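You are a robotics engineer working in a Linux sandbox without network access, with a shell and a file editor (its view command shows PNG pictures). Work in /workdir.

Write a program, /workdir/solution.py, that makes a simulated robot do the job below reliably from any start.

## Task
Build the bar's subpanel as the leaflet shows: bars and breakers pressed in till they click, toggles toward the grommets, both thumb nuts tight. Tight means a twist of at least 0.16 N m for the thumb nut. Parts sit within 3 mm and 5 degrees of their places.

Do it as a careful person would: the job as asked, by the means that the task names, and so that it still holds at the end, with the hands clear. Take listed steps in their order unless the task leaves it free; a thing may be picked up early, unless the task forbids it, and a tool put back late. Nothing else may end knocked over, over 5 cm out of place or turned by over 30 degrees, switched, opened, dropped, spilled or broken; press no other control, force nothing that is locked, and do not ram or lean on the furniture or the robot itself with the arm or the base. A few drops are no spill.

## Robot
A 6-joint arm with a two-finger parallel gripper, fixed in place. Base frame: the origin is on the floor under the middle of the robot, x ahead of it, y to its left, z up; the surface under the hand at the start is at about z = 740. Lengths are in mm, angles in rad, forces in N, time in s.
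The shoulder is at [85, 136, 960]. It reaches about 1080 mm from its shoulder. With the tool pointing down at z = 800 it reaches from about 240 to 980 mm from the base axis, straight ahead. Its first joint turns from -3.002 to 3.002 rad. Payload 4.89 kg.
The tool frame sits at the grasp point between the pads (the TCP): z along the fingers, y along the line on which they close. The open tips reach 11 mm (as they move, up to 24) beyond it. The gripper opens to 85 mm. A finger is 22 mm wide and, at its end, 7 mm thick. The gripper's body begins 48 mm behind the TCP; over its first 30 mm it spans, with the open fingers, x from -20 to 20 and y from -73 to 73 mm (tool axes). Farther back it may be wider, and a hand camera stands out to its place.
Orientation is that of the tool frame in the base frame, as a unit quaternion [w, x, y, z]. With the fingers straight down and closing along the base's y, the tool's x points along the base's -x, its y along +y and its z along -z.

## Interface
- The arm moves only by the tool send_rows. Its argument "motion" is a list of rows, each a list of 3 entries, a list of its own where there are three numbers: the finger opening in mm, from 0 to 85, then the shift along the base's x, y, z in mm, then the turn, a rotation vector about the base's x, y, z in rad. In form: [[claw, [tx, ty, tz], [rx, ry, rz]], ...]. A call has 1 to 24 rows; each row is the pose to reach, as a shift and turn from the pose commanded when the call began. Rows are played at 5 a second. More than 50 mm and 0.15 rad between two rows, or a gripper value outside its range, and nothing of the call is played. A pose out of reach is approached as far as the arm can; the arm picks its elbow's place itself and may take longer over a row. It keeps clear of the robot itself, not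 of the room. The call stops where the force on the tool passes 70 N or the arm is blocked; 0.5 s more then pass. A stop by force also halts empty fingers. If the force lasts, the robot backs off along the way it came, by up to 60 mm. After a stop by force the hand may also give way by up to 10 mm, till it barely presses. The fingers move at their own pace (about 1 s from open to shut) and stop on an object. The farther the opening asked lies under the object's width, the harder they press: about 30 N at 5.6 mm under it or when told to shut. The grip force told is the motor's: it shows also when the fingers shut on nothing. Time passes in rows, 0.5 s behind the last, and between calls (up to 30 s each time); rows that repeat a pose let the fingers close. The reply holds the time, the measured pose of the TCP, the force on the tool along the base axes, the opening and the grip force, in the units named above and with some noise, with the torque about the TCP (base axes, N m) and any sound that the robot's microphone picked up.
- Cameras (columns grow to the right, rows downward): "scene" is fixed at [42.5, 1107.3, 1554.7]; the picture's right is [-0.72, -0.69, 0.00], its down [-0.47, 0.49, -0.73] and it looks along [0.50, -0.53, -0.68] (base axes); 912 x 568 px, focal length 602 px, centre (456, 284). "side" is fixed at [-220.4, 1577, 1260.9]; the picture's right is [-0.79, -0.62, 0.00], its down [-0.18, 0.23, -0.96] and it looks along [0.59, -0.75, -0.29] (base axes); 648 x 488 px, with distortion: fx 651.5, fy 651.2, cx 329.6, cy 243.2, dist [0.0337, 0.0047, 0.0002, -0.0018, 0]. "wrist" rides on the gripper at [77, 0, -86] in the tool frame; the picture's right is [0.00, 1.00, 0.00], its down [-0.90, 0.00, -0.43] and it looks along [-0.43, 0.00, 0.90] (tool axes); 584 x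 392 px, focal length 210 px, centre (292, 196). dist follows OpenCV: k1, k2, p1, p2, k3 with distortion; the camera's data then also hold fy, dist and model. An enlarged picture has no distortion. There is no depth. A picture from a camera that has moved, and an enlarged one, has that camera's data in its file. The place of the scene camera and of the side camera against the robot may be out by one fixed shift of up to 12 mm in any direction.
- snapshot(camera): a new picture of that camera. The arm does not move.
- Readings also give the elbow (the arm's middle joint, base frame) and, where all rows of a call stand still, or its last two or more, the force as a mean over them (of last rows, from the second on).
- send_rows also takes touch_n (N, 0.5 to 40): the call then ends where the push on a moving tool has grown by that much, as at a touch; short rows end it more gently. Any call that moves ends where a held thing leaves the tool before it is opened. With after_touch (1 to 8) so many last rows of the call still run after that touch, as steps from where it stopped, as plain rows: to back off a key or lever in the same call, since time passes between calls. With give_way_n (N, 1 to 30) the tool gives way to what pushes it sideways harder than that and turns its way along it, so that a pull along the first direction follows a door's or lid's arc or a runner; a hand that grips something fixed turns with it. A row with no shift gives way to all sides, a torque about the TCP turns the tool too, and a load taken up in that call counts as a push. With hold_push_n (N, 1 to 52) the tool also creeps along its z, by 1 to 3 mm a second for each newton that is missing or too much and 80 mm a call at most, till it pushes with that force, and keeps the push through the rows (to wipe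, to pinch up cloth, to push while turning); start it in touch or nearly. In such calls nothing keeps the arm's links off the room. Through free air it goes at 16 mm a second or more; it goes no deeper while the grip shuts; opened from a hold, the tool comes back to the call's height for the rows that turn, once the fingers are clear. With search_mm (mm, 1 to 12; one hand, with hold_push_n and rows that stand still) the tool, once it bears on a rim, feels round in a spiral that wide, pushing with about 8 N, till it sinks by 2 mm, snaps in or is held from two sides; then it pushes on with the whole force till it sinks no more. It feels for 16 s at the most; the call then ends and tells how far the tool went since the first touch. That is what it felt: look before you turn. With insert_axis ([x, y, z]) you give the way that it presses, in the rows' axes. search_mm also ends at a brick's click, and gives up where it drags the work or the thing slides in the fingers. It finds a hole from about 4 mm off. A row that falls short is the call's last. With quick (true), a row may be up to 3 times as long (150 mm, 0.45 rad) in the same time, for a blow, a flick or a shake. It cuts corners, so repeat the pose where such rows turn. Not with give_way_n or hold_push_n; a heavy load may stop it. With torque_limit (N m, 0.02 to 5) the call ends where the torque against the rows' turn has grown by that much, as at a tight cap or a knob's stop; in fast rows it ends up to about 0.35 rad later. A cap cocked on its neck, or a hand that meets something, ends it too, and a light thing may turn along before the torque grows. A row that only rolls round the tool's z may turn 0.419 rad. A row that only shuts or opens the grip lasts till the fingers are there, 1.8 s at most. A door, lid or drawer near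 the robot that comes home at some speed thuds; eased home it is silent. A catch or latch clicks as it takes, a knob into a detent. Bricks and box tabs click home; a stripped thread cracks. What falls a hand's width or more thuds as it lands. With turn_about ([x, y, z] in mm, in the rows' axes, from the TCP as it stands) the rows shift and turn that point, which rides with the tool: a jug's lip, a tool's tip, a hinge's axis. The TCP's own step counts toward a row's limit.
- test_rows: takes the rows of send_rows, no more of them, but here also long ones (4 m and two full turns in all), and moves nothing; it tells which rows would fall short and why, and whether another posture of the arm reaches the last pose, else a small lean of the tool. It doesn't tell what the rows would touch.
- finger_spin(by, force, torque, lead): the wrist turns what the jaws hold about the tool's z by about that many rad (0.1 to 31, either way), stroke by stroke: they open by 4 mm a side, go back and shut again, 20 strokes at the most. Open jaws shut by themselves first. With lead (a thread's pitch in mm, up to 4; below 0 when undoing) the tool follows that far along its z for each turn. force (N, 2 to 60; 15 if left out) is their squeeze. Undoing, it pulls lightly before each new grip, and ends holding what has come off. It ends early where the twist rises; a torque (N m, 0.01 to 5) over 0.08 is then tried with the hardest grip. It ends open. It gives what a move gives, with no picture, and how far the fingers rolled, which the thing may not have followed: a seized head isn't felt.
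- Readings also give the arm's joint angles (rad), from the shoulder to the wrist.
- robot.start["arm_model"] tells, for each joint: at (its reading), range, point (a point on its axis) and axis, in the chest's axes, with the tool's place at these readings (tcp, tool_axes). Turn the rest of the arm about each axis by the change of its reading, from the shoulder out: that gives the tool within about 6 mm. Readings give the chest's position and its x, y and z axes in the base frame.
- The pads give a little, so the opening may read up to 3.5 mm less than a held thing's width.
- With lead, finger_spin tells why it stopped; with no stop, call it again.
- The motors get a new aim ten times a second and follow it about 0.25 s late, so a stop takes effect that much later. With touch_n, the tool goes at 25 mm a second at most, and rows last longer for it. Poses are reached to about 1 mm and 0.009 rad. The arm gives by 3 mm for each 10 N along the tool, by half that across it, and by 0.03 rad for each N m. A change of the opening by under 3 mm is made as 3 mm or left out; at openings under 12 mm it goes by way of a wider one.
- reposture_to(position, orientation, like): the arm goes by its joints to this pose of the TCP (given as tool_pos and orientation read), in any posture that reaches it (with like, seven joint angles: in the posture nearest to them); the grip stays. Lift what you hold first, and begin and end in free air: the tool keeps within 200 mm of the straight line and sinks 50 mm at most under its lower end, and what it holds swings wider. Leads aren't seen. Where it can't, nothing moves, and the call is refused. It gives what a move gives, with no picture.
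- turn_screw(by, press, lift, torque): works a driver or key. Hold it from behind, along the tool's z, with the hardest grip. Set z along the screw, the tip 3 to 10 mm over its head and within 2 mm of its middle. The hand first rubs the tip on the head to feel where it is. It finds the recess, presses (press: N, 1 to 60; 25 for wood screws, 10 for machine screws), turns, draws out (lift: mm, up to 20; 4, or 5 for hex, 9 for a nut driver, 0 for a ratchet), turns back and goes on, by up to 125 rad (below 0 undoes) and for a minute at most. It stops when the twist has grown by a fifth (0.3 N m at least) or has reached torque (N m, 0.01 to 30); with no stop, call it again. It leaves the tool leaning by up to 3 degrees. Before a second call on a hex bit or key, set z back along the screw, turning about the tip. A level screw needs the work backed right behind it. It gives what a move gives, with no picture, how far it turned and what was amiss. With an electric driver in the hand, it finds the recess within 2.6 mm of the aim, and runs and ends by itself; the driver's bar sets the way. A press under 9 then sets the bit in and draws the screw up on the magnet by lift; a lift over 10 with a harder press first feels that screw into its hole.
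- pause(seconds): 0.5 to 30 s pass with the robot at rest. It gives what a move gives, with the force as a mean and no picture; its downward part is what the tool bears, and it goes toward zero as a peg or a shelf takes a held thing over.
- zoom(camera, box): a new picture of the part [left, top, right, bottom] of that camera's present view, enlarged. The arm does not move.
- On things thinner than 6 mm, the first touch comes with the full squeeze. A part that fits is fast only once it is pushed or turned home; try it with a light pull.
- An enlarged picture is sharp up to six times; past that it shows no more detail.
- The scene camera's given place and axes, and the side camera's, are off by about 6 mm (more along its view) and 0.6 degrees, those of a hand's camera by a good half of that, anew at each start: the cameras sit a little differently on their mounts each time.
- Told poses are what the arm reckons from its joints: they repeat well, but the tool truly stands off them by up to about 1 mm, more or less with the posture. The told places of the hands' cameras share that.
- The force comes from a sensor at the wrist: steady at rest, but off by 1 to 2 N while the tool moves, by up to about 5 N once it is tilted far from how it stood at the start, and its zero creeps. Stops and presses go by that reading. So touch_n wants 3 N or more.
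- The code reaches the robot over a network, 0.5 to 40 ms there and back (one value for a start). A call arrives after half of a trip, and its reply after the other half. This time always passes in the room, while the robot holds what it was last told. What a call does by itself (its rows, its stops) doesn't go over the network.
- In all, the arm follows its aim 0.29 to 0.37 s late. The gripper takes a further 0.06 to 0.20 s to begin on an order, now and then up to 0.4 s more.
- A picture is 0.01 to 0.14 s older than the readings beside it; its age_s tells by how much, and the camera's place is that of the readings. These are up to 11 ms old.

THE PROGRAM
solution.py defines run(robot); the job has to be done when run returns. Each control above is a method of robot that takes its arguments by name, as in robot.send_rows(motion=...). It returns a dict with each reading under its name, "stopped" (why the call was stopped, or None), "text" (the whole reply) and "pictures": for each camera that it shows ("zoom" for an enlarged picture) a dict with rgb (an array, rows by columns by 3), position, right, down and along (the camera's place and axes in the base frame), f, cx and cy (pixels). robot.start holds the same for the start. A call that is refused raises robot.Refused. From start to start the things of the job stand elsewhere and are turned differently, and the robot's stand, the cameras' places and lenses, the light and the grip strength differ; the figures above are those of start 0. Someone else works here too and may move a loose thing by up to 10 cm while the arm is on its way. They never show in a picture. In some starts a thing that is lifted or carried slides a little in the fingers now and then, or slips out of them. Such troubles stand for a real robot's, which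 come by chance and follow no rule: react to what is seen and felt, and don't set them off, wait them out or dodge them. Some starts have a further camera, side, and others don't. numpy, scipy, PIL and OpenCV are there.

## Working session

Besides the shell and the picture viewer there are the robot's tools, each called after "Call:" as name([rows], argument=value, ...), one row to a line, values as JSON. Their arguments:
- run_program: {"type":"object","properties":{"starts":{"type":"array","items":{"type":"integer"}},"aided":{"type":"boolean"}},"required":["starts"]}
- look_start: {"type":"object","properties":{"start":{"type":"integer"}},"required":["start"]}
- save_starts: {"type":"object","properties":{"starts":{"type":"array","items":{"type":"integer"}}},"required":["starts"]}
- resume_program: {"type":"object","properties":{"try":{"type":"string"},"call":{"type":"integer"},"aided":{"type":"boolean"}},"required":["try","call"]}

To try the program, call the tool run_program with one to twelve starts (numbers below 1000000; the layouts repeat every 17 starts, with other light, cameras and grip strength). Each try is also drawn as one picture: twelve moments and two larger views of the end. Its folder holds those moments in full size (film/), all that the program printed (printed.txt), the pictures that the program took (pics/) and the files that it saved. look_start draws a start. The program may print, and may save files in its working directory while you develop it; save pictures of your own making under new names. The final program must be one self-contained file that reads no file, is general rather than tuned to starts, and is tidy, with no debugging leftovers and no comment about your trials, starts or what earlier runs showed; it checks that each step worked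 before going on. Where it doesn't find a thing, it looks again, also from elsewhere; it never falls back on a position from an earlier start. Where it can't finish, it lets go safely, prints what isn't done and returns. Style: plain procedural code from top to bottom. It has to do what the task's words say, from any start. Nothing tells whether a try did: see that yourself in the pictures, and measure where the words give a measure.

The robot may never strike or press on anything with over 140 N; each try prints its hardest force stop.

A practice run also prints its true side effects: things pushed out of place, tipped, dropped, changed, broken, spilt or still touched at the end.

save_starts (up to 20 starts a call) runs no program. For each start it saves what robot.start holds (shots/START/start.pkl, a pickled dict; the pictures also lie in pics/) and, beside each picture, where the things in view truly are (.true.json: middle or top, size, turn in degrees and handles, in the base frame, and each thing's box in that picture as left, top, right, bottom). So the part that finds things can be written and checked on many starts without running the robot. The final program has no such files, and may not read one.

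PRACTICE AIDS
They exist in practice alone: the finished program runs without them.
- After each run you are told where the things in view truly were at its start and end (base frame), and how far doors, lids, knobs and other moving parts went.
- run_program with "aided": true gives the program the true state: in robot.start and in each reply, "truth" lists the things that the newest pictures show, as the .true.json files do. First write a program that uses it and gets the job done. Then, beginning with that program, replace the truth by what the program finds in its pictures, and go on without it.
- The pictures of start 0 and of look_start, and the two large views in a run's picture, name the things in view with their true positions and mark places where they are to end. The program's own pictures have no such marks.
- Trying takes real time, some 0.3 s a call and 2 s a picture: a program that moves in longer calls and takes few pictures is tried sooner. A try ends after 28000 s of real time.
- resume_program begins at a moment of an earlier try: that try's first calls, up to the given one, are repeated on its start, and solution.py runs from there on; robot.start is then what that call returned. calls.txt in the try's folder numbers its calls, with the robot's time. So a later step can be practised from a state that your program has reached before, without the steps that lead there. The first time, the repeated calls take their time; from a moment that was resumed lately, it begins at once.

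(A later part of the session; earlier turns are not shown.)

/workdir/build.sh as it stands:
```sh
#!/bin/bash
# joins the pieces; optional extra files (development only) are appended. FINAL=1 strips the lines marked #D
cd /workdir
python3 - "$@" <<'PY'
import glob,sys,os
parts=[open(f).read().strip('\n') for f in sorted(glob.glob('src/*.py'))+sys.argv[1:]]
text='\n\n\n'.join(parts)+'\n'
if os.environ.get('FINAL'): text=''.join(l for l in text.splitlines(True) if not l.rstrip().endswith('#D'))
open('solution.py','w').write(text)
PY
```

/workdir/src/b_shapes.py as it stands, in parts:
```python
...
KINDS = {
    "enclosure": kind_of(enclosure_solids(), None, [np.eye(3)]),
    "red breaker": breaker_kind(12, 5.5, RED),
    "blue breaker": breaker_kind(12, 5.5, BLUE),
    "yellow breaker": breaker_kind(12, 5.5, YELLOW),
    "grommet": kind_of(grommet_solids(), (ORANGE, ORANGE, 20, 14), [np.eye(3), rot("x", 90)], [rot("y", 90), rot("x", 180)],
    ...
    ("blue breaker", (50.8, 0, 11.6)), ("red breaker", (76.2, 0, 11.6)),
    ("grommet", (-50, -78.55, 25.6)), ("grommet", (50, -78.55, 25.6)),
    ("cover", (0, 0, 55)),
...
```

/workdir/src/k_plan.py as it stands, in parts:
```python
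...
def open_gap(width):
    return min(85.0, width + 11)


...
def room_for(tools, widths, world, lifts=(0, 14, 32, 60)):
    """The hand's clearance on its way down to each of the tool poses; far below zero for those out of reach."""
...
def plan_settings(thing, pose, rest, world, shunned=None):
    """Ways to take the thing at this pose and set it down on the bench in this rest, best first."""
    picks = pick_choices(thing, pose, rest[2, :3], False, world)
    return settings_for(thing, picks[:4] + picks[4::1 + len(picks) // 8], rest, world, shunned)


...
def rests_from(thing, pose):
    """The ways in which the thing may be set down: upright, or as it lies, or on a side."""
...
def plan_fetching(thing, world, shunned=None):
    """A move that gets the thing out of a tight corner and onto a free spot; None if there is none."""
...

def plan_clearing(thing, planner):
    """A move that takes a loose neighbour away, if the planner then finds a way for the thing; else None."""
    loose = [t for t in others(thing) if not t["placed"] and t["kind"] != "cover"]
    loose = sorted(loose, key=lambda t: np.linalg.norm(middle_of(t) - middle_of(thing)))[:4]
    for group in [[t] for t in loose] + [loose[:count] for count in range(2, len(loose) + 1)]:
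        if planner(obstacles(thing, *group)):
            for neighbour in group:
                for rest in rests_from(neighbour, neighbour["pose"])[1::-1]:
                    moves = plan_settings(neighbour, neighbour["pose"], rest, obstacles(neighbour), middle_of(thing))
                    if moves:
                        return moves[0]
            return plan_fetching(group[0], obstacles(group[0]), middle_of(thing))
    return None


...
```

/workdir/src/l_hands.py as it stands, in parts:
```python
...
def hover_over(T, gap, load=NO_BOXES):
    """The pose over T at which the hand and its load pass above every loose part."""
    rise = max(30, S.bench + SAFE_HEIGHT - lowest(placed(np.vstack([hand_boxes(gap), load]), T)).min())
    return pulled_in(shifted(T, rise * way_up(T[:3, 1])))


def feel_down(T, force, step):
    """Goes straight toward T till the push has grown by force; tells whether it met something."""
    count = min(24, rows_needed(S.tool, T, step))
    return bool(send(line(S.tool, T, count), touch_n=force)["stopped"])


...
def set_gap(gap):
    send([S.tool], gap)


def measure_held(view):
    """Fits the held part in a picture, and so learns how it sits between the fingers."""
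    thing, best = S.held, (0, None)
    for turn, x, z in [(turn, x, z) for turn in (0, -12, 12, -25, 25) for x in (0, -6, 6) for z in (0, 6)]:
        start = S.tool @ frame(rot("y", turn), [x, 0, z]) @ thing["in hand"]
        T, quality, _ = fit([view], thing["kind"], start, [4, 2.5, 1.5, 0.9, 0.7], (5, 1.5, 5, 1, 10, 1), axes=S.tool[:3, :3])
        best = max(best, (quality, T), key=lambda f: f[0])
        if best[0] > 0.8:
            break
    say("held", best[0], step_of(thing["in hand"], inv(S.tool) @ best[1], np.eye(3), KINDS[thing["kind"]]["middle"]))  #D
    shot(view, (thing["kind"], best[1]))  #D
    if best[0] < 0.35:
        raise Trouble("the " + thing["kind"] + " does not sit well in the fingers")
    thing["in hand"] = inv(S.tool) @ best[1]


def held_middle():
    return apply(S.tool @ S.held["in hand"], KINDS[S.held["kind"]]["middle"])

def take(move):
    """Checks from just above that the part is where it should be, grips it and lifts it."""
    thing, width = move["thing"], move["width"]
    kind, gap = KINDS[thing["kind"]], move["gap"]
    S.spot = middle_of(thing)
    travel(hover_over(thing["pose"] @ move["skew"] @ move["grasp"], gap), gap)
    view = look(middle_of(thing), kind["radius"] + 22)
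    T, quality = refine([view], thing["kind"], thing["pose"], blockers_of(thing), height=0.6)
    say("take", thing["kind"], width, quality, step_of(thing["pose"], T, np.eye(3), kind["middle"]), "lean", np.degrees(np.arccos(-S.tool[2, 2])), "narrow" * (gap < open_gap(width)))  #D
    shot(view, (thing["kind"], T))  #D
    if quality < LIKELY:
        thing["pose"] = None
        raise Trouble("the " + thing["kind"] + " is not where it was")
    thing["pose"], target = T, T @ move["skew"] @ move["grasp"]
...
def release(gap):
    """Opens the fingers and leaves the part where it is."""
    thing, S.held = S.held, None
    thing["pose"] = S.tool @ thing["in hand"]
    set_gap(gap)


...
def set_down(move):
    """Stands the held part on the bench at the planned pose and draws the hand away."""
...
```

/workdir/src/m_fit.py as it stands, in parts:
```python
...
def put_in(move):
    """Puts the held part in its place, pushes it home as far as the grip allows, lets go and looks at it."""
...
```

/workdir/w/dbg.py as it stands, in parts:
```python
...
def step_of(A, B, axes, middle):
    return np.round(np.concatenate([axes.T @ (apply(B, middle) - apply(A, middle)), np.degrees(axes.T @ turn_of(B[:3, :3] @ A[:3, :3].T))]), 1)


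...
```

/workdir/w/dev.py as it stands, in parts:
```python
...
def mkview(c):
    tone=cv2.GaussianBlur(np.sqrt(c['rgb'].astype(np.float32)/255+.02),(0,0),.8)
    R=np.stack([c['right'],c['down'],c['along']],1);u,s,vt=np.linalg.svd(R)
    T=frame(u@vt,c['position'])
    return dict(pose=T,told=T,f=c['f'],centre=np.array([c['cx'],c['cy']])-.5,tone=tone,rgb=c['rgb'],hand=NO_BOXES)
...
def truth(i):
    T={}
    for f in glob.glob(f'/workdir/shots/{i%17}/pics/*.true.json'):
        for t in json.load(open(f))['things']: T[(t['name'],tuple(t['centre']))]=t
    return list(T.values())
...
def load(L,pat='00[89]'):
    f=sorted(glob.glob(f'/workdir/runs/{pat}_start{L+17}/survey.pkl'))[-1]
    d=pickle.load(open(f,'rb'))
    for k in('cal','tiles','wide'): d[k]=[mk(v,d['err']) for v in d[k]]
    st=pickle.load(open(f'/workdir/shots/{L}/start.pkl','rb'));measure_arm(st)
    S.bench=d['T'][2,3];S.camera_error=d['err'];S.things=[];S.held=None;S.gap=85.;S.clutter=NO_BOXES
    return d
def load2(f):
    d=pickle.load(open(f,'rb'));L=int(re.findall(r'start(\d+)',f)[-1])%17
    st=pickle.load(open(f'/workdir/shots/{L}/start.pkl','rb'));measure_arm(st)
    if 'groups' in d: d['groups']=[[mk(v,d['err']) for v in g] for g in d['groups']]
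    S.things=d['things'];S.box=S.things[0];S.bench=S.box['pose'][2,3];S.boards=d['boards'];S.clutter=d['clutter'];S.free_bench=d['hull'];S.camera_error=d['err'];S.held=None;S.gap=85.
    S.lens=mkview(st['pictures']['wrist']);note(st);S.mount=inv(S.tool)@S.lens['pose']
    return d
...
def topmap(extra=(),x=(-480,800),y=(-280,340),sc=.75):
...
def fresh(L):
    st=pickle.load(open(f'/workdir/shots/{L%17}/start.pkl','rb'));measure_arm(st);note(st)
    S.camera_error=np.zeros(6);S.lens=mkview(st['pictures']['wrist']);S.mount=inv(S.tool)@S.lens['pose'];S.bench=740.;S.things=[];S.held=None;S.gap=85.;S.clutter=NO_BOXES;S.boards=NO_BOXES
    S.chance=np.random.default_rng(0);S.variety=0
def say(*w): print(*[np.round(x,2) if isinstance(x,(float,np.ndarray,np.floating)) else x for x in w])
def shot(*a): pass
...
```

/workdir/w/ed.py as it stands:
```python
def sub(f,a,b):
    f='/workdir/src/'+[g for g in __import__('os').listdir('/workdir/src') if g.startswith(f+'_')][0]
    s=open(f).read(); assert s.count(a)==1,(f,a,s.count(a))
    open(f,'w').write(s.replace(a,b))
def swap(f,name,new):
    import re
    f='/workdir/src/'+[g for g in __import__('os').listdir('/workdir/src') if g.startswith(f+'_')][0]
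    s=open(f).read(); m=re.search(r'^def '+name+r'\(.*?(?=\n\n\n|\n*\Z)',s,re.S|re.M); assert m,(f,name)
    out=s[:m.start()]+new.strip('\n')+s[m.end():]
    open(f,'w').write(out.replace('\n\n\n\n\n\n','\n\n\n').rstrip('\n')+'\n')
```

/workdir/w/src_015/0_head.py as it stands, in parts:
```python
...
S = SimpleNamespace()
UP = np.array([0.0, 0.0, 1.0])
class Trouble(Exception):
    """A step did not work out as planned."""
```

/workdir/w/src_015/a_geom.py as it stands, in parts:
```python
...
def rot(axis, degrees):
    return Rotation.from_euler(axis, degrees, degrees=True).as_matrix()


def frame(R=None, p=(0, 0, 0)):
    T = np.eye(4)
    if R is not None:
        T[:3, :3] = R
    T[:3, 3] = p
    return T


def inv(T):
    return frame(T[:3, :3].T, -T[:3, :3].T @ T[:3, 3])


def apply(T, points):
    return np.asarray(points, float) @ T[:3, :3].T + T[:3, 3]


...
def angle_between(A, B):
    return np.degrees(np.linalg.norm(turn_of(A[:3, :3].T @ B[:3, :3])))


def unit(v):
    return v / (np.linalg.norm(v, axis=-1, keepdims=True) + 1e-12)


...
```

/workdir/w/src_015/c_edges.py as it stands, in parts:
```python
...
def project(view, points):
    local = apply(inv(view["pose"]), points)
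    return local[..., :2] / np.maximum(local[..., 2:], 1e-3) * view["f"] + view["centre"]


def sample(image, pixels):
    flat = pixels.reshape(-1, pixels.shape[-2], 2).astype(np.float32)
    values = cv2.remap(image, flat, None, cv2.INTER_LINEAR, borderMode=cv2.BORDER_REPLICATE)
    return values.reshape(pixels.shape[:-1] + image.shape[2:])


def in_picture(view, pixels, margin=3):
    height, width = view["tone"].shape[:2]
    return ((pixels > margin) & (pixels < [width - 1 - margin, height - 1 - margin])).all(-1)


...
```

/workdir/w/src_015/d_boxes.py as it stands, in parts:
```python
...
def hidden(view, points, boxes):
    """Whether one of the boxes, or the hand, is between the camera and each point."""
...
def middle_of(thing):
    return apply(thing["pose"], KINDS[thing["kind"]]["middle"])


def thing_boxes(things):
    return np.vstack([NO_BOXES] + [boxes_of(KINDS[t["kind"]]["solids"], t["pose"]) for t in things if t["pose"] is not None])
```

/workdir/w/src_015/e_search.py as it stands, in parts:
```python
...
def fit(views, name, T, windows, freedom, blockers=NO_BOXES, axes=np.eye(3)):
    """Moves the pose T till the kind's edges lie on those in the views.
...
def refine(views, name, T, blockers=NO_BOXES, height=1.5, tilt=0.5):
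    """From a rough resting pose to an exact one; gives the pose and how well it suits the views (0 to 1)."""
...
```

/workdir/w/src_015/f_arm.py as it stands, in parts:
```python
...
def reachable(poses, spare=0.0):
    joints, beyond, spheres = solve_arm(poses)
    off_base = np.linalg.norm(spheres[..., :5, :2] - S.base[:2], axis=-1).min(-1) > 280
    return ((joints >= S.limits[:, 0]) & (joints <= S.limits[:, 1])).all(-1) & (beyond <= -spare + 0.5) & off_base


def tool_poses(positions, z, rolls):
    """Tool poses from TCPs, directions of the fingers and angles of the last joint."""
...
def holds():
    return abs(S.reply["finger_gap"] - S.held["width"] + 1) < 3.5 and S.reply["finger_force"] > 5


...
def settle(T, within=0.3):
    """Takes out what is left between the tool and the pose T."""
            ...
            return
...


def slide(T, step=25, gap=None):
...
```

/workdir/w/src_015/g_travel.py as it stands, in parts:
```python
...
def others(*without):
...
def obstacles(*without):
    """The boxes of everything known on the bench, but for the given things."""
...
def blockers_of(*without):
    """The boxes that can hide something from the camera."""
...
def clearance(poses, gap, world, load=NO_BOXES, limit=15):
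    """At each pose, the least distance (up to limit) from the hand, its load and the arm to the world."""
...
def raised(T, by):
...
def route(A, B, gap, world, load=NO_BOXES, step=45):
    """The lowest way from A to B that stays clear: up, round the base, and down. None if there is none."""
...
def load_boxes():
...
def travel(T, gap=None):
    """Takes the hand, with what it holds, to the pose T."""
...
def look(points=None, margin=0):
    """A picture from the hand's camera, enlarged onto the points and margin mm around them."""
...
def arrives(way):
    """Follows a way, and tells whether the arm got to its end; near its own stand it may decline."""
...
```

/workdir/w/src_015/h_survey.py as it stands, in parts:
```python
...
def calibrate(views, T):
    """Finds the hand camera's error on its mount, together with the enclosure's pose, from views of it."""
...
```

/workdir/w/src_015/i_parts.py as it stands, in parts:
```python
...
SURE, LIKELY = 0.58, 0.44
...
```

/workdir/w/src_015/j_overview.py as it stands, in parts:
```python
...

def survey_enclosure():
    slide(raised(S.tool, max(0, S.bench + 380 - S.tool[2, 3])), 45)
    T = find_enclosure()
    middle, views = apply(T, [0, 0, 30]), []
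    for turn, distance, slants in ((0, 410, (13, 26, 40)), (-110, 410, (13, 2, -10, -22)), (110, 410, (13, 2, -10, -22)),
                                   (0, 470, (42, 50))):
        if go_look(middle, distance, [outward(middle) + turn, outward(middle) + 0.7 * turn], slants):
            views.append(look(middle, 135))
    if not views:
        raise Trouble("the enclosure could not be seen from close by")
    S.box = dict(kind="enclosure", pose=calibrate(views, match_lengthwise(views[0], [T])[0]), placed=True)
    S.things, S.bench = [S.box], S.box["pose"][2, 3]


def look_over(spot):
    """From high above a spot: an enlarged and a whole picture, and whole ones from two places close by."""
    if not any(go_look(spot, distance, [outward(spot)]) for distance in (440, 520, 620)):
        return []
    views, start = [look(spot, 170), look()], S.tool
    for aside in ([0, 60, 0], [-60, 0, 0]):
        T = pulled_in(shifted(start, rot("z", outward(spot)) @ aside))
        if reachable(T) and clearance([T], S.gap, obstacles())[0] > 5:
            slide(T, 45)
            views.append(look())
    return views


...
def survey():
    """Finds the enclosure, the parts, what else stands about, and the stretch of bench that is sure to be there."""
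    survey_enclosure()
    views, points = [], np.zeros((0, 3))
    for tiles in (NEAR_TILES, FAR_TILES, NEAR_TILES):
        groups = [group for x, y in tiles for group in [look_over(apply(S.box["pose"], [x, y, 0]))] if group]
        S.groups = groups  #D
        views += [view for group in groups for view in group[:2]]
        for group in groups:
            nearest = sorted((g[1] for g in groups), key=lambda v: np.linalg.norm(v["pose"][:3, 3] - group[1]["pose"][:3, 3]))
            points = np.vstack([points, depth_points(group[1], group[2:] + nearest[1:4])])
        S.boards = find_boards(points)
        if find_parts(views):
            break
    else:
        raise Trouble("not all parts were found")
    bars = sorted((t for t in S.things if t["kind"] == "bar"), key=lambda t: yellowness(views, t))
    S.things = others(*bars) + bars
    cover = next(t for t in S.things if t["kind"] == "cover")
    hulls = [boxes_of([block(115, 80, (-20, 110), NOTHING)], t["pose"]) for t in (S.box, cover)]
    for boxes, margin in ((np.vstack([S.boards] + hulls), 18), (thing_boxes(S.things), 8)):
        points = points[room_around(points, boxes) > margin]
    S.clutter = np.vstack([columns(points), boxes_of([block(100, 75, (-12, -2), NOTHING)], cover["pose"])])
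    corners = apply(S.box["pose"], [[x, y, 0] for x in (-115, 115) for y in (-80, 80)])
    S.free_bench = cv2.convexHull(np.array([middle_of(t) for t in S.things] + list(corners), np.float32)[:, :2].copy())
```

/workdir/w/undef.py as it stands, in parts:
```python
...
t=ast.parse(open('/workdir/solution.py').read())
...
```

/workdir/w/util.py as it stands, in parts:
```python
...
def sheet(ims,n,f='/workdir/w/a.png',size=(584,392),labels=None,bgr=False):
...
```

View /workdir/w/a.png

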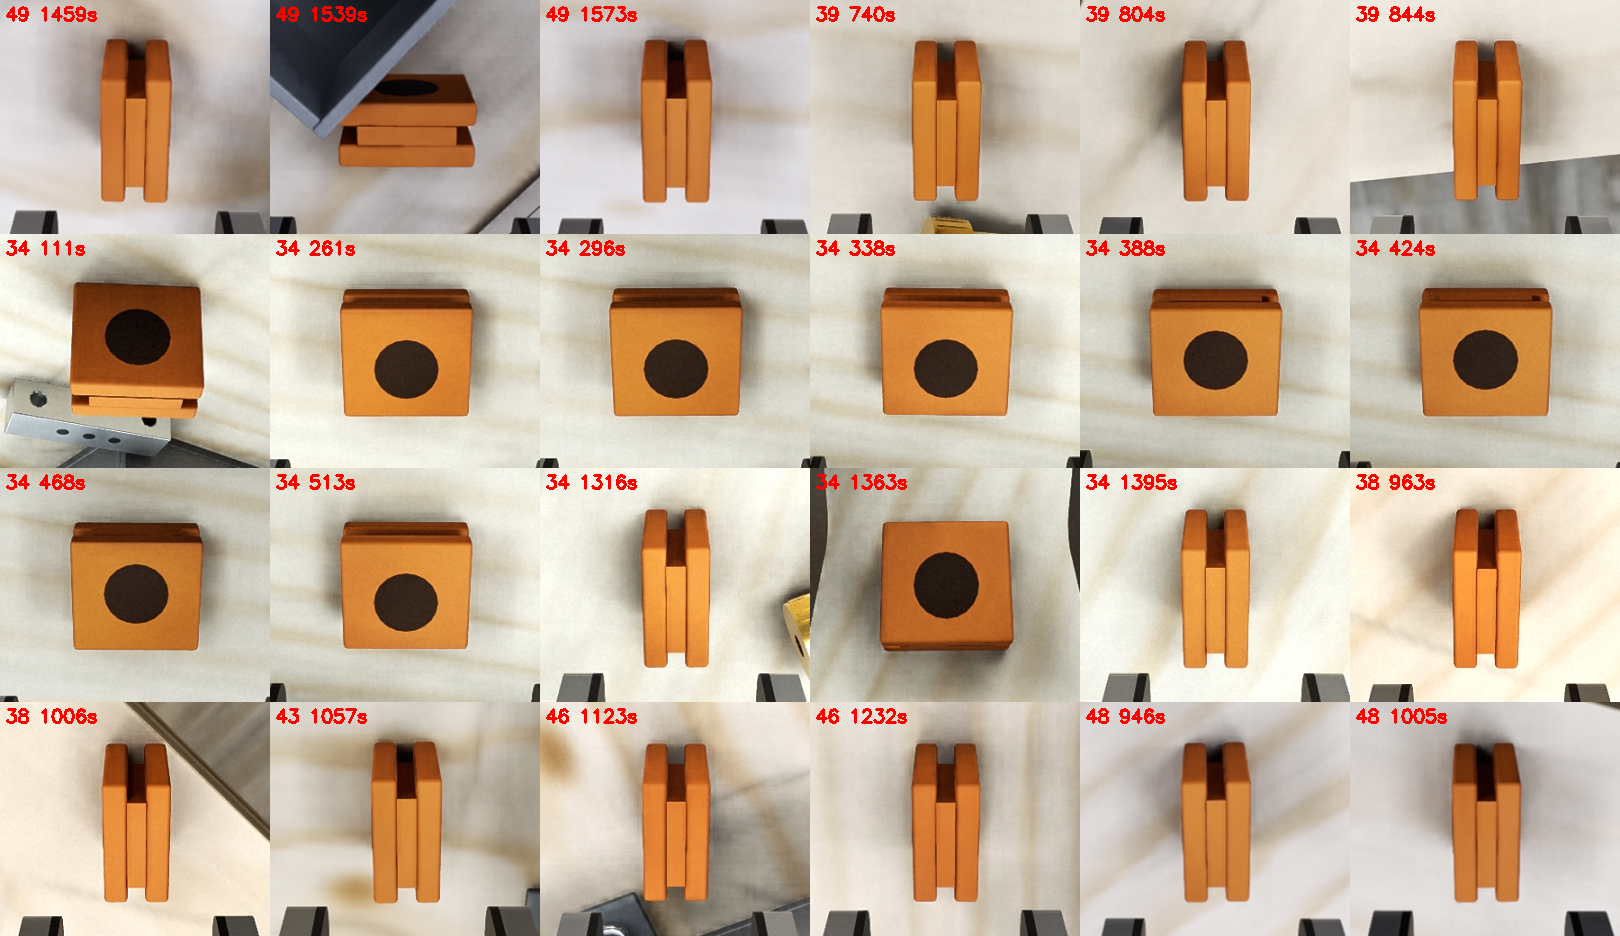

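```bash
cd /workdir && cat > w/t16.py <<'E'
from dev import *
fresh(0)
K=pickle.load(open('gro.pkl','rb'))
for n,v,T0 in K:
    o=[]
    for a in (0,180,90,-90):
        T=T0@frame(rot('y',a),[0,0,14.5])@frame(None,[0,0,-14.5+1.1*(a%180>0)])
        c=unit(apply(inv(T),v['pose'][:3,3])-[0,0,29])[2]
        if c<.25: continue
        x,y=np.meshgrid(np.arange(-8,8.1,1),[-5,-.5,0,.5,5])
        g=sample(v['rgb'],project(v,apply(T,np.stack([x,y,0*x+29],-1)))).mean(1)
        o.append(f"{a}:c{c:.2f} g{g[1:4,1].mean()/g[[0,4],1].mean():.2f}")
    print(n[9:],*o,end=' | ')
E
cd w; OMP_NUM_THREADS=1 python3 t16.py; echo; grep -E "take|TROUBLE|down" ../runs/015_start34/log.txt | head -30 | cut -c1-110; cat o1.txt | grep -E "runs|!|room|Error|peak"
```

```text
49 1459s 0:c0.90 g1.01 90:c0.34 g0.20 | 49 1539s 0:c0.95 g1.01 | 49 1573s 0:c0.90 g1.03 90:c0.33 g0.12 | 39 740s 0:c0.89 g1.01 -90:c0.35 g0.36 | 39 804s 0:c0.89 g1.02 90:c0.35 g0.48 | 39 844s 0:c0.89 g1.02 -90:c0.34 g0.46 | 34 111s 0:c0.50 g1.00 | 34 261s 180:c0.32 g1.14 | 34 296s 180:c0.32 g0.83 | 34 338s 180:c0.32 g0.53 | 34 388s 0:c0.33 g1.09 | 34 424s 0:c0.32 g1.07 | 34 468s 0:c0.32 g1.03 | 34 513s 180:c0.34 g0.56 | 34 1316s 0:c0.90 g1.02 90:c0.33 g0.60 | 34 1363s | 34 1395s 0:c0.90 g1.01 90:c0.34 g0.45 | 38 963s 0:c0.89 g1.01 90:c0.35 g0.30 | 38 1006s 0:c0.89 g1.00 90:c0.36 g0.44 | 43 1057s 0:c0.90 g1.03 90:c0.32 g0.10 | 46 1123s 0:c0.89 g1.01 90:c0.35 g0.62 | 46 1232s 0:c0.89 g1.01 -90:c0.35 g0.77 | 48 946s 0:c0.90 g1.01 90:c0.34 g0.16 | 48 1005s 0:c0.90 g1.01 -90:c0.34 g0.08 | peak MB 244 cpu 0

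111s take grommet 31.2 0.81 (0.6 1 0.3 -0.1 0.1 -2.9) lean 45.15 
137s down True 0.01 (-1.2 0.4 0.7) 31.9
170s take red breaker 71.7 0.76 (-0.6 0.7 -0 0 0 -0.1) lean 7.29 
197s down True -0.79 (0.6 0.3 0.9) 71.9
220s take main breaker 71.7 0.9 (-1.3 0.6 -0.4 -0 -0 -0.2) lean 0.41 
241s down True -0.34 (-0.6 -0.3 -2.4) 71.9
261s take grommet 31.2 0.79 (0.8 0.5 0.1 -0 0 0) lean 0.16 
280s down True 0.04 (-0.3 -0.2 0.6) 31.9
296s take grommet 31.2 0.78 (0.8 0.5 0 -0 0 -0.1) lean 0.16 
323s down True 0.65 (-0.5 -0.1 0.5) 31.9
338s take grommet 31.2 0.83 (0.2 0.7 0 0 -0 -0.5) lean 0.36 
364s down True -1.39 (-0.2 0.4 1.1) 31.9
388s take grommet 31.2 0.85 (1.3 1.7 -0 0 -0 -0.3) lean 0.16 
408s down True -0.89 (-0.2 0 0.7) 31.9
424s take grommet 31.2 0.86 (-0.5 -0.7 -0 0 -0 -0.2) lean 0.32 
453s down False -1.53 (-1 -0.3 2.9) 31.9
468s take grommet 31.2 0.86 (1.5 0.8 -0 -0 0 -0.1) lean 0.23 
490s down True -1.2 (-0.3 -0.5 1.3) 31.9
513s take grommet 31.2 0.84 (1.8 1.4 0 0 -0 -0.2) lean 0.11 
529s TROUBLE the grommet slipped out of the fingers (484.8 638.3 841.5) (-11.85 -130.76 101.3) gap 0 stopped i
566s take bar 53.6 0.75 (-0.3 0.6 -0 0 0 -1.2) lean 15.19 
593s down True -1.24 (0.9 0.1 1.1) 53.9
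606s take bar 53.6 0.79 (-1 1.7 -0.1 0.1 -0 0.1) lean 29.84 
631s down True -1.53 (1 -0.5 -0.4) 53.9
643s take bar 53.6 0.71 (1.4 0.6 -0.1 0 0 -0.2) lean 7.71 
705s take bar 16.6 0.82 (-0.3 0 -0 0 0.1 0.4) lean 0.16 
732s down True 1.99 (-0.1 -0.3 0.3) 16.7
742s take bar 53.6 0.76 (-0.3 2.4 0.1 0.1 -0.1 -0.3) lean 37.37 
767s down False -2.36 (1.1 -0.6 -0.5) 53.9
780s take bar 53.6 0.78 (1.3 1.4 -0.1 -0 0 -0.2) lean 0.26 
../runs/015_start34/state.pkl
../runs/015_start36/state.pkl
   [!gro w31 15>15 r4,15 @[276.  36.]] [gro w16 0>0 r15,9] 6s
../runs/015_start39/state.pkl
../runs/015_start48/state.pkl
../runs/015_start49/state.pkl
   [!gro w31 7>7 r4,15 @[271.  52.]] [gro w16 0>0 r15,9] 6s
../runs/013_start20/state.pkl
   [!gro w16 6>6 r4,15 @[204.  60.]] [gro w16 0>0 r15,9] 6s
../runs/013_start27/state.pkl
   [!gro w16 -10>-10 r4,15 @[252.  24.]] [gro w16 0>0 r15,9] 3s
../runs/013_start30/state.pkl
   [!gro w31 -10>-9 r4,15 @[ 338. -128.]] [gro w16 0>0 r15,9] 4s
../runs/012_start24/state.pkl
../runs/010_start33/survey.pkl
peak MB 249 cpu 214
```

```bash
cd /workdir/w && awk 'gsub(/\[(!?)[a-z][a-z][a-z] /,"&")>3 || /runs/' o1.txt | cut -c1-420; cat > t12.py <<'E'
from dev import *
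ims=[]
for s in sys.argv[1:]:
    d=load2(f'/workdir/runs/{s}/state.pkl')
    im=topmap(x=(-480,480),y=(-280,200),sc=.8);ims.append(im)
    print(s,'base in box',apply(inv(S.box['pose']),S.base))
cv2.imwrite('a.png',np.vstack(ims)[...,::-1])
E
python3 t12.py 015_start34 013_start30
```

```text
../runs/015_start34/state.pkl
../runs/015_start36/state.pkl
../runs/015_start39/state.pkl
../runs/015_start48/state.pkl
../runs/015_start49/state.pkl
../runs/013_start20/state.pkl
../runs/013_start27/state.pkl
   [mai w72 -0>0 r15,15 @[ 236. -156.]] [bar w17 -30>-30 r7,15 @[ -29. -198.]] [bar w54 45>-45 r5,7 @[ -24. -192.]] [bar w54 0>0 r15,4] 7s
../runs/013_start30/state.pkl
../runs/012_start24/state.pkl
../runs/010_start33/survey.pkl
015_start34 base in box [ 628.54 -552.42  219.76]
013_start30 base in box [ 631.44 -547.6   220.11]
peak MB 99 cpu 2
```

View /workdir/w/a.png

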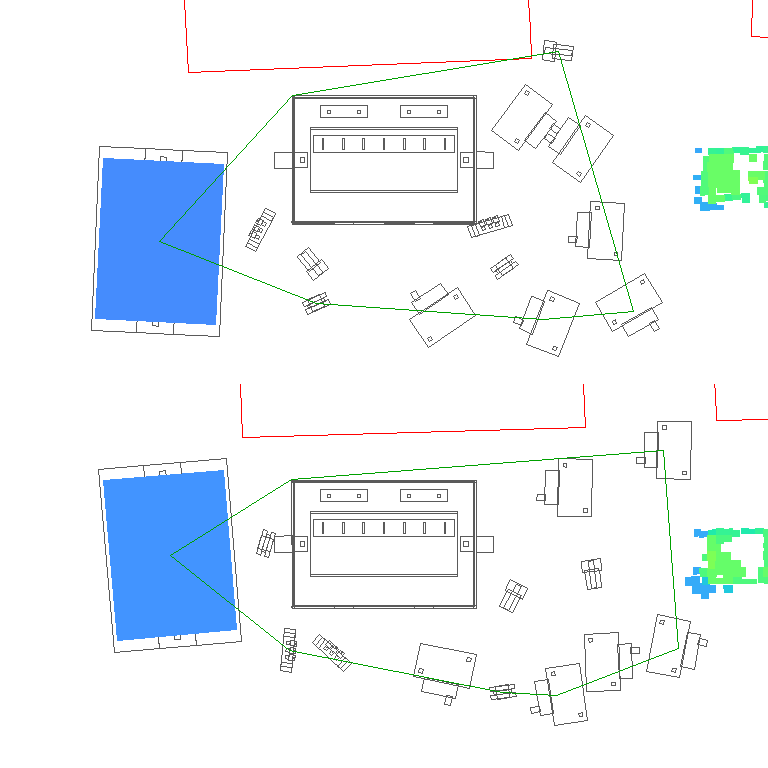

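```bash
cd /workdir/w && cat > t17.py <<'E'
from dev import *
ims=[]
for L in range(17):
    tr=truth(L)
    if L==0: print(sorted({t['name'] for t in tr}))
    b=[t for t in tr if 'enclos' in t['name'] or 'subpanel' in t['name'] or 'panel' in t['name']]
    if L==0: print(b)
    st=pickle.load(open(f'/workdir/shots/{L}/start.pkl','rb'));v=mkview(st['pictures']['scene'])
    d=pickle.load(open(f'/workdir/w/F{L}.pkl','rb'))
    if L==0: print(type(d),d.keys() if isinstance(d,dict) else len(d))
    break
E
python3 t17.py | cut -c1-900
```

```text
['black plug', 'blue breaker', 'cable grommet', 'ground bar', 'main breaker', 'neutral bar', 'red breaker', 'red plug', 'subpanel cover', 'thumb nut', 'yellow breaker', 'yellow plug']
[{'name': 'subpanel cover', 'centre': [514.0, 906.0, 762.0], 'size': [230.0, 160.0, 21.0], 'yaw': -3.0, 'tilt': 0, 'foot_top_z': [752.0, 773.0], 'box': [233, 393, 411, 562]}]
<class 'tuple'> 3
peak MB 97 cpu 1
```

```bash
cd /workdir/w && cat > t17.py <<'E'
from dev import *
ims=[]
for L in range(17):
    f=sorted(glob.glob(f'/workdir/runs/00[89]_start{L+17}/survey.pkl'))[-1];d=pickle.load(open(f,'rb'));B=d['T']
    st=pickle.load(open(f'/workdir/shots/{L}/start.pkl','rb'));v=mkview(st['pictures']['scene'])
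    x,y=np.meshgrid(np.arange(-500,600,2.5),np.arange(200,-400,-2.5))
    u=project(v,apply(B,np.stack([x,y,0*x],-1)));im=sample(v['rgb'],u)*in_picture(v,u)[...,None]
    im=np.ascontiguousarray(im.astype(np.uint8))
    for yy in (-200,-300): im[int((200-yy)/2.5),::3]=(255,0,0)
    ims.append(im)
sheet(ims,4,size=None)
E
python3 t17.py | cut -c1-900
```

```text
peak MB 145 cpu 1
```

View /workdir/w/a.png

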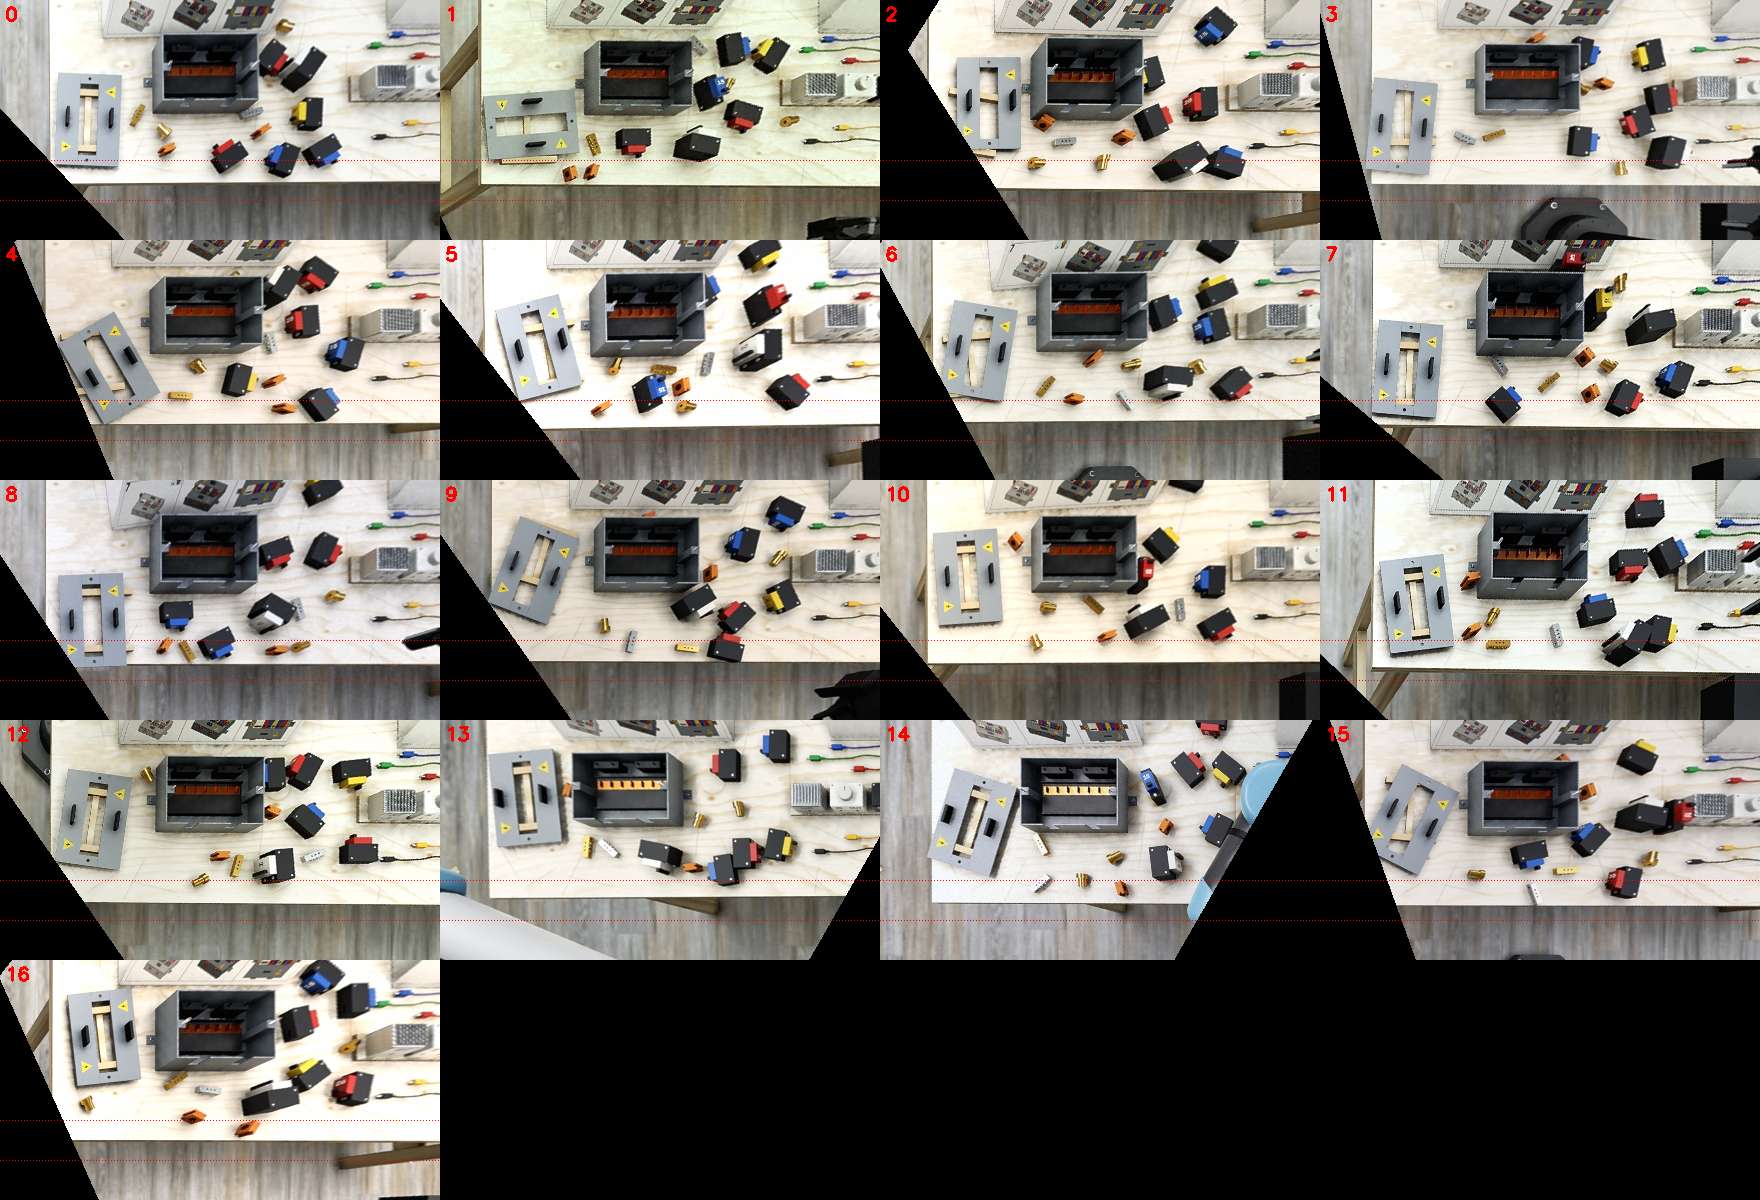

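```bash
cd /workdir/w && cat > e3.py <<'E'
from ed import *
swap('k','plan_clearing','''
def moves_away(thing, shunned):
    """A few moves that take the thing to different spots, none of them near the shunned one."""
    world, spots = obstacles(thing), np.zeros((0, 3))
    for rest in rests_from(thing, thing["pose"])[1::-1]:
        for move in plan_settings(thing, thing["pose"], rest, world, shunned):
            if len(spots) < 3 and np.linalg.norm(spots - move["down"][:3, 3], axis=1).min(initial=99) > 60:
                spots = np.vstack([spots, move["down"][:3, 3]])
                yield move
    if not len(spots):
        yield from filter(None, [plan_fetching(thing, world, shunned)])


def plan_clearing(thing, planner):
    """A move that takes a loose neighbour away so that the planner finds a way for the thing; None if there is none."""
    loose = [t for t in others(thing) if not t["placed"] and t["kind"] != "cover"]
    loose = sorted(loose, key=lambda t: np.linalg.norm(middle_of(t) - middle_of(thing)))[:4]
    for group in [[t] for t in loose] + [loose[:count] for count in range(2, len(loose) + 1)]:
        world = obstacles(thing, *group)
        for neighbour in group if planner(world) else ():
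            for move in moves_away(neighbour, middle_of(thing)):
                if planner(np.vstack([world, thing_boxes([dict(neighbour, pose=move["down"])])])):
                    return move
    return None
''')
swap('l','take','''
def top_verdict(view, name, T, blockers):
    """1 if the top of a bar or grommet is where the pose has it, -1 if another face is there, 0 if that does not show.

    A bar's top is the face with the screws, a grommet's the one without a groove.
    """
    height = 15 if name == "bar" else 29
    x, y = np.meshgrid(np.arange(-10, 10.1, 0.4), [-5, -1, 0, 1, 5])
    points = apply(T, np.stack([x, y, np.full(x.shape, height)], -1))
    pixels = project(view, points)
    facing = unit(view["pose"][:3, 3] - points[2, 25]) @ T[:3, 2]
    if facing < (0.3 if name == "bar" else 0.5) or not in_picture(view, pixels).all() or hidden(view, points[2], blockers).any():
        return 0
    green = sample(view["tone"], pixels)[..., 1] ** 2
    middle = green[1:4].mean(0)
    if name == "bar":
        return 1 if np.abs(middle[4:] + middle[:-4] - 2 * middle[2:-2]).mean() > 0.08 * middle.mean() else -1
    return 1 if middle.mean() > 0.92 * green[::4].mean() else -1


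def turned_right(view, thing):
    """A bar or grommet looks much alike when it is turned over; gives the one of its poses that suits the view."""
    name, height = thing["kind"], 7.1 if thing["kind"] == "bar" else 14.5
    turns = {"bar": (0, 180), "grommet": (0, 180, 90, -90)}.get(name)
    if not turns:
        return thing["pose"]
    twins = [thing["pose"] @ frame(rot("y", a), height * UP) @ frame(None, -height * UP) for a in turns]
    return max(twins, key=lambda T: top_verdict(view, name, T, blockers_of(thing)))


def check_from_above(move):
    """Goes over the part and measures it there; tells whether it can be taken as planned."""
    thing, kind = move["thing"], KINDS[move["thing"]["kind"]]
    S.spot = middle_of(thing)
    travel(hover_over(thing["pose"] @ move["skew"] @ move["grasp"], move["gap"]), move["gap"])
    view = look(middle_of(thing), kind["radius"] + 22)
    T, quality = refine([view], thing["kind"], thing["pose"], blockers_of(thing), height=0.6)
    say("take", thing["kind"], move["width"], quality, step_of(thing["pose"], T, np.eye(3), kind["middle"]), "lean", np.degrees(np.arccos(-S.tool[2, 2])), "narrow" * int(move["gap"] < open_gap(move["width"])))  #D
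    shot(view, (thing["kind"], T))  #D
    if quality < (LIKELY if thing.pop("doubted", False) else 0.54):
        thing.update(pose=None, doubted=True)
        raise Trouble("the " + thing["kind"] + " is not where it was")
    thing["pose"] = T
    twin = turned_right(view, thing)
    if angle_between(T, twin) > 45:
        say("TWIN", T[2, :3], twin[2, :3])  #D
        thing["pose"] = refine([view], thing["kind"], twin, blockers_of(thing), height=3)[0]
        return False
    return room_for((T @ move["skew"] @ move["grasp"])[None], np.array([move["gap"]]), obstacles(thing))[0] > 0.3


def take(move):
    """Grips the part under the hand and lifts it."""
    thing, width, gap = move["thing"], move["width"], move["gap"]
    gripped = thing["pose"] @ move["skew"]
    target = gripped @ move["grasp"]
    slide(hover_over(target, gap))
    if feel_down(target, 6, 5) and np.linalg.norm(S.tool[:3, 3] - target[:3, 3]) > 3:
        raise Trouble("the fingers met something beside the " + thing["kind"])
    settle(target, 0.6)
    set_gap(0)
    thing.update({"in hand": inv(S.tool) @ gripped, "width": width, "refusals": 0, "mishaps": 0})
    S.held, S.clicked = thing, False
    say("shut", S.reply["finger_gap"], S.reply["finger_force"], S.force)  #D
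    if not holds():
        release(gap)
        raise Trouble("the fingers missed the " + thing["kind"])
    slide(raised(S.tool, 10), 5)
    slide(hover_over(target, width, load_boxes()), 15)
''')
sub('o','''            take(move)
            if "down" in move:
                set_down(move)
            else:
                put_in(move)
''','''            if check_from_above(move):
                take(move)
                if "down" in move:
                    set_down(move)
                else:
                    put_in(move)
''')
swap('l','measure_held','''
def measure_held(view):
    """Fits the held part in a picture, and so learns how it sits between the fingers; small changes are the likelier."""
    thing, best = S.held, (0, None)
    starts = [(turn, x, y, z) for turn in (0, -12, 12, -25, 25) for x in (0, -6, 6) for z in (0, 6) for y in (0, -1.5, 1.5)[:1 if x or z else 3]]
    for turn, x, y, z in starts:
        start = S.tool @ frame(rot("y", turn), [x, y, z]) @ thing["in hand"]
        T, quality, _ = fit([view], thing["kind"], start, [4, 2.5, 1.5, 0.9, 0.7], (5, 1.5, 5, 1, 10, 1), axes=S.tool[:3, :3])
        best = max(best, (quality - angle_between(T, S.tool @ thing["in hand"]) / 400, T), key=lambda f: f[0])
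        if best[0] > 0.8:
            break
    say("held", best[0], step_of(thing["in hand"], inv(S.tool) @ best[1], np.eye(3), KINDS[thing["kind"]]["middle"]))  #D
    shot(view, (thing["kind"], best[1]))  #D
    if best[0] < 0.35:
        raise Trouble("the " + thing["kind"] + " does not sit well in the fingers")
    thing["in hand"] = inv(S.tool) @ best[1]
''')
sub('j','''    S.things, S.bench = [S.box], S.box["pose"][2, 3]
''','''    S.things, S.bench = [S.box], S.box["pose"][2, 3]
    return views


def calibrate_closely(views):
    """Betters the camera's calibration by views from close over the enclosure, between which only the last joint turns."""
    middle = apply(S.box["pose"], [0, -15, 30])
    for T in tool_poses(np.tile(middle + 95 * UP, (3, 1)), np.tile(-UP, (3, 1)), np.array([-2.0, 0.0, 2.0])):
        way = reachable(T, 2) and clearance([T], S.gap, obstacles())[0] > 12 and route(S.tool, T, S.gap, obstacles())
        if way and arrives(way):
            views.append(look(middle, 110))
    old, before = S.box["pose"], S.camera_error  #D
    S.box["pose"] = calibrate(views, S.box["pose"])
    say("closely", len(views), step_of(old, S.box["pose"], np.eye(3), np.zeros(3)), before * [1, 1, 1, 57, 57, 57], S.camera_error * [1, 1, 1, 57, 57, 57])  #D
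''')
sub('j','''    survey_enclosure()
    views, points''','''    enclosure_views = survey_enclosure()
    views, points''')
sub('j','''list(corners), np.float32)[:, :2].copy())
''','''list(corners), np.float32)[:, :2].copy())
    calibrate_closely(enclosure_views)
''')
E
python3 e3.py; cd ..; ./build.sh w/dbg.py; python3 w/undef.py; cd w; cat > t16.py <<'E'
from dev import *
fresh(0)
for f,name in (('bars.pkl','bar'),('gro.pkl','grommet')):
  for n,v,T0 in pickle.load(open(f,'rb')):
    S.things=[];h=7.1 if name=='bar' else 14.5
    o=[turned_right(v,dict(kind=name,pose=T0@frame(rot('y',a),h*UP)@frame(None,-h*UP))) for a in ((0,180) if name=='bar' else (0,180,90))]
    print(n[9:],[round(T[2,2]) for T in o],[int(angle_between(T,o[0])<45) for T in o[1:]],end=' | ')
E
OMP_NUM_THREADS=1 python3 t16.py; OMP_NUM_THREADS=1 python3 t8.py ../runs/015_start34/state.pkl | head -4
```

```text
undefined set() unused set()
49 116s [0, 0] [1] | 49 146s [1, 1] [1] | 49 217s [0, 0] [1] | 49 312s [1, 1] [1] | 49 350s [0, 0] [1] | 49 385s [-1, -1] [1] | 36 106s [0, 0] [1] | 36 135s [0, 0] [0] | 36 165s [1, 1] [1] | 39 111s [0, 0] [1] | 39 145s [0, 0] [1] | 39 183s [1, 1] [1] | 39 243s [0, 0] [1] | 39 272s [0, 0] [1] | 39 307s [1, 1] [1] | 38 118s [0, 0] [1] | 38 157s [0, 0] [1] | 38 191s [1, 1] [1] | 38 255s [0, 0] [1] | 38 292s [1, 1] [1] | 43 119s [0, 0] [1] | 43 156s [1, 1] [1] | 43 264s [1, 1] [1] | 43 382s [1, 1] [1] | 46 152s [0, 0] [1] | 46 181s [0, 0] [0] | 46 215s [1, 1] [1] | 46 279s [0, 0] [1] | 46 318s [0, 0] [0] | 46 369s [1, 1] [1] | 48 111s [0, 0] [1] | 48 146s [1, 1] [1] | 48 252s [1, 1] [1] | 48 311s [0, 0] [0] | 48 342s [0, 0] [1] | 48 374s [1, 1] [1] | 49 1459s [1, 1, 1] [1, 1] | 49 1539s [1, 1, 1] [1, 1] | 49 1573s [1, 1, 1] [1, 1] | 39 740s [1, 1, 1] [1, 1] | 39 804s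 [1, 1, 1] [1, 1] | 39 844s [1, 1, 1] [1, 1] | 34 111s [1, -1, 0] [0, 0] | 34 261s [0, 0, 0] [0, 0] | 34 296s [0, 0, 0] [0, 0] | 34 338s [0, 0, 0] [0, 0] | 34 388s [0, 0, 0] [0, 0] | 34 424s [0, 0, 0] [0, 0] | 34 468s [0, 0, 0] [0, 0] | 34 513s [0, 0, 0] [0, 0] | 34 1316s [1, 1, 1] [1, 1] | 34 1363s [0, 0, 0] [0, 0] | 34 1395s [1, 1, 1] [1, 1] | 38 963s [1, 1, 1] [1, 1] | 38 1006s [1, 1, 1] [1, 1] | 43 1057s [1, 1, 1] [1, 1] | 46 1123s [1, 1, 1] [1, 1] | 46 1232s [1, 1, 1] [1, 1] | 48 946s [1, 1, 1] [1, 1] | 48 1005s [1, 1, 1] [1, 1] | peak MB 350 cpu 1
../runs/015_start34/state.pkl
   [bar w54 -15>-15 r3,10 @[ -13. -124.]] [bar w54 52>-38 r3,12 @[ -11. -132.]] [bar w54 -8>-8 r14,4] 5s
   [bar w17 15>15 r14,8 @[ -10. -124.]] [bar w54 45>-45 r5,7 @[ -11. -132.]] [bar w54 0>0 r8,4] 5s
   [mai w72 45>-45 r14,8 @[180. -59.]] [mai w43 0>0 r15,15] 1sTraceback (most recent call last):
  File "/workdir/w/t8.py", line 22, in <module>
    print('  ',' '.join(out),f'{time.time()-t0:.0f}s',flush=True)
    ~~~~~^^^^^^^^^^^^^^^^^^^^^^^^^^^^^^^^^^^^^^^^^^^^^^^^^^^^^^^^
BrokenPipeError: [Errno 32] Broken pipe
Exception ignored on flushing sys.stdout:
BrokenPipeError: [Errno 32] Broken pipe
```

```bash
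cd /workdir && python3 - <<'E'
import sys;sys.path.insert(0,'w')
from ed import *
sub('j','''    S.box["pose"] = calibrate(views, S.box["pose"])
''','''    S.box["pose"] = calibrate(views, S.box["pose"])
    S.bench = S.box["pose"][2, 3]
''')
E
grep -B5 -A6 "met something before" runs/015_start46/log.txt | grep -v "recheck\|HEARD" | cut -c1-150; echo; grep -B2 -A8 "beside the yellow" runs/015_start48/log.txt | grep -v "recheck\|HEARD" | cut -c1-150; echo; grep -h -B9 "not sit home" runs/015_start4[69]/log.txt | grep -v "recheck\|HEARD" | cut -c1-130
```

```text
597s SECURE red breaker 0.1 0.56 0.48 True
602s take blue breaker 71.7 0.88 (-0.5 -0.3 -0.6 -0 0 0.2) lean 30.33 
608s shut 72 39.3 (-0.57 1.89 3.98)
619s held 0.96 (-0.7 0.6 0.2 0.1 0.4 -0.3)
624s down True 17.18 (-1 1.1 -0.8) 72
624s TROUBLE the blue breaker met something before it reached the bench (823.8 -217.8 786.3) (254.04 -101.62 46.56) gap 72 stopped in row 14: the forc
628s held 0.54 (-6.6 0.4 0.3 -0.2 1.6 0.1)
633s down True 11.66 (-0.2 -0.5 -4.5) 72
633s TROUBLE the blue breaker met something before it reached the bench (769.8 -366.9 786.9) (110.22 -168.42 47.15) gap 72 stopped in row 14: the forc
643s held 0.95 (-9 -0.4 8.5 -0.1 -1.7 -0.2)
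650s down True -0.88 (-0.1 -2.7 2.8) 72
691s take blue breaker 43.4 0.85 (-1.3 -1 -0.3 -0.1 0 -0) lean 0.32 

628s SECURE blue breaker 0.27 1.27 0.53 True
633s take yellow breaker 43.4 0.85 (1.4 0.3 -0.2 -0 0 -0) lean 22.17 
638s TROUBLE the fingers met something beside the yellow breaker (861.3 31 778.5) (343.69 46.86 38.4) gap 54.5 stopped in row 15: the force on the too
659s take yellow breaker 43.4 0.84 (1.5 -0.3 0.5 -0.1 -0.2 0.1) lean 22.31 
665s shut 44 32.2 (0.89 1.18 1.11)
673s held 0.91 (-1.6 0.5 -0.6 0.2 0.1 0.1)
681s down False -2.48 (-0.6 -2.2 -0.1) 44
688s take yellow breaker 43.4 0.86 (1.7 -1.1 -0.3 -0.1 0 -0.1) lean 0.23 

1152s push dz -0.65 dxy (0.49 -0.1) F (-2.1 0.05 7.64) gap 16.1 None
1154s eased dz -0.55 dxy (0.19 0.3) F (-2.13 -1.26 2.46) gap 16.1 None
1158s box 0.77 0.3 (-0.2 0.1 0.1 -0 0 0)
1158s inspect grommet 0.89 (-48.97 -78.02 27.22) 0.91
1168s tips dz -2.99 dxy (0.07 0.18) F (-1.4 0.4 0.9) gap 0 stopped in row 7: the force on the tool ch
1170s press dz -3.09 dxy (-0.03 0.18) F (-4.7 3 14.04) gap 0 None
1176s box 0.79 0.29 (-0.2 0.3 0.2 -0 0 -0)
1176s inspect grommet 0.92 (-48.51 -78.03 28.32) 0.92
1176s SECURE grommet 1.58 2.72 0.97 False
1176s TROUBLE the grommet does not sit home (593.5 -416 869.4) (-48.88 -77.97 129.65) gap 70.3 None
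--
1495s push dz 0.01 dxy (1.07 0.12) F (-2.76 0.06 7.9) gap 16.1 None
1497s eased dz 0.11 dxy (0.97 0.22) F (-1 0.11 2.45) gap 16.1 None
1500s box 0.75 0.27 (-0.4 0.5 0.2 -0 0 -0)
1500s inspect grommet 0.98 (-49.54 -78.23 27.18) 0.76
1507s tips dz -3.69 dxy (0.11 -0.4) F (0.4 0.3 0.3) gap 0 stopped in row 7: the force on the tool ch
1509s press dz -3.79 dxy (0.31 -0.6) F (-3.04 0.15 13.29) gap 0 None
1515s box 0.75 0.28 (-0.4 0.7 0.2 -0 0 -0)
1515s inspect grommet 0.98 (-49.19 -78.28 28.29) 0.96
1515s SECURE grommet 0.85 2.69 0.95 False
1515s TROUBLE the grommet does not sit home (891.7 132.1 868.5) (-49.31 -77.52 128.6) gap 70 None
```

```bash
cd /workdir && sed -i 's/-78.55, 25.6)/-78.55, 26.2)/g' src/b_shapes.py && ./build.sh w/dbg.py && python3 w/undef.py
```

```text
undefined set() unused set()
```

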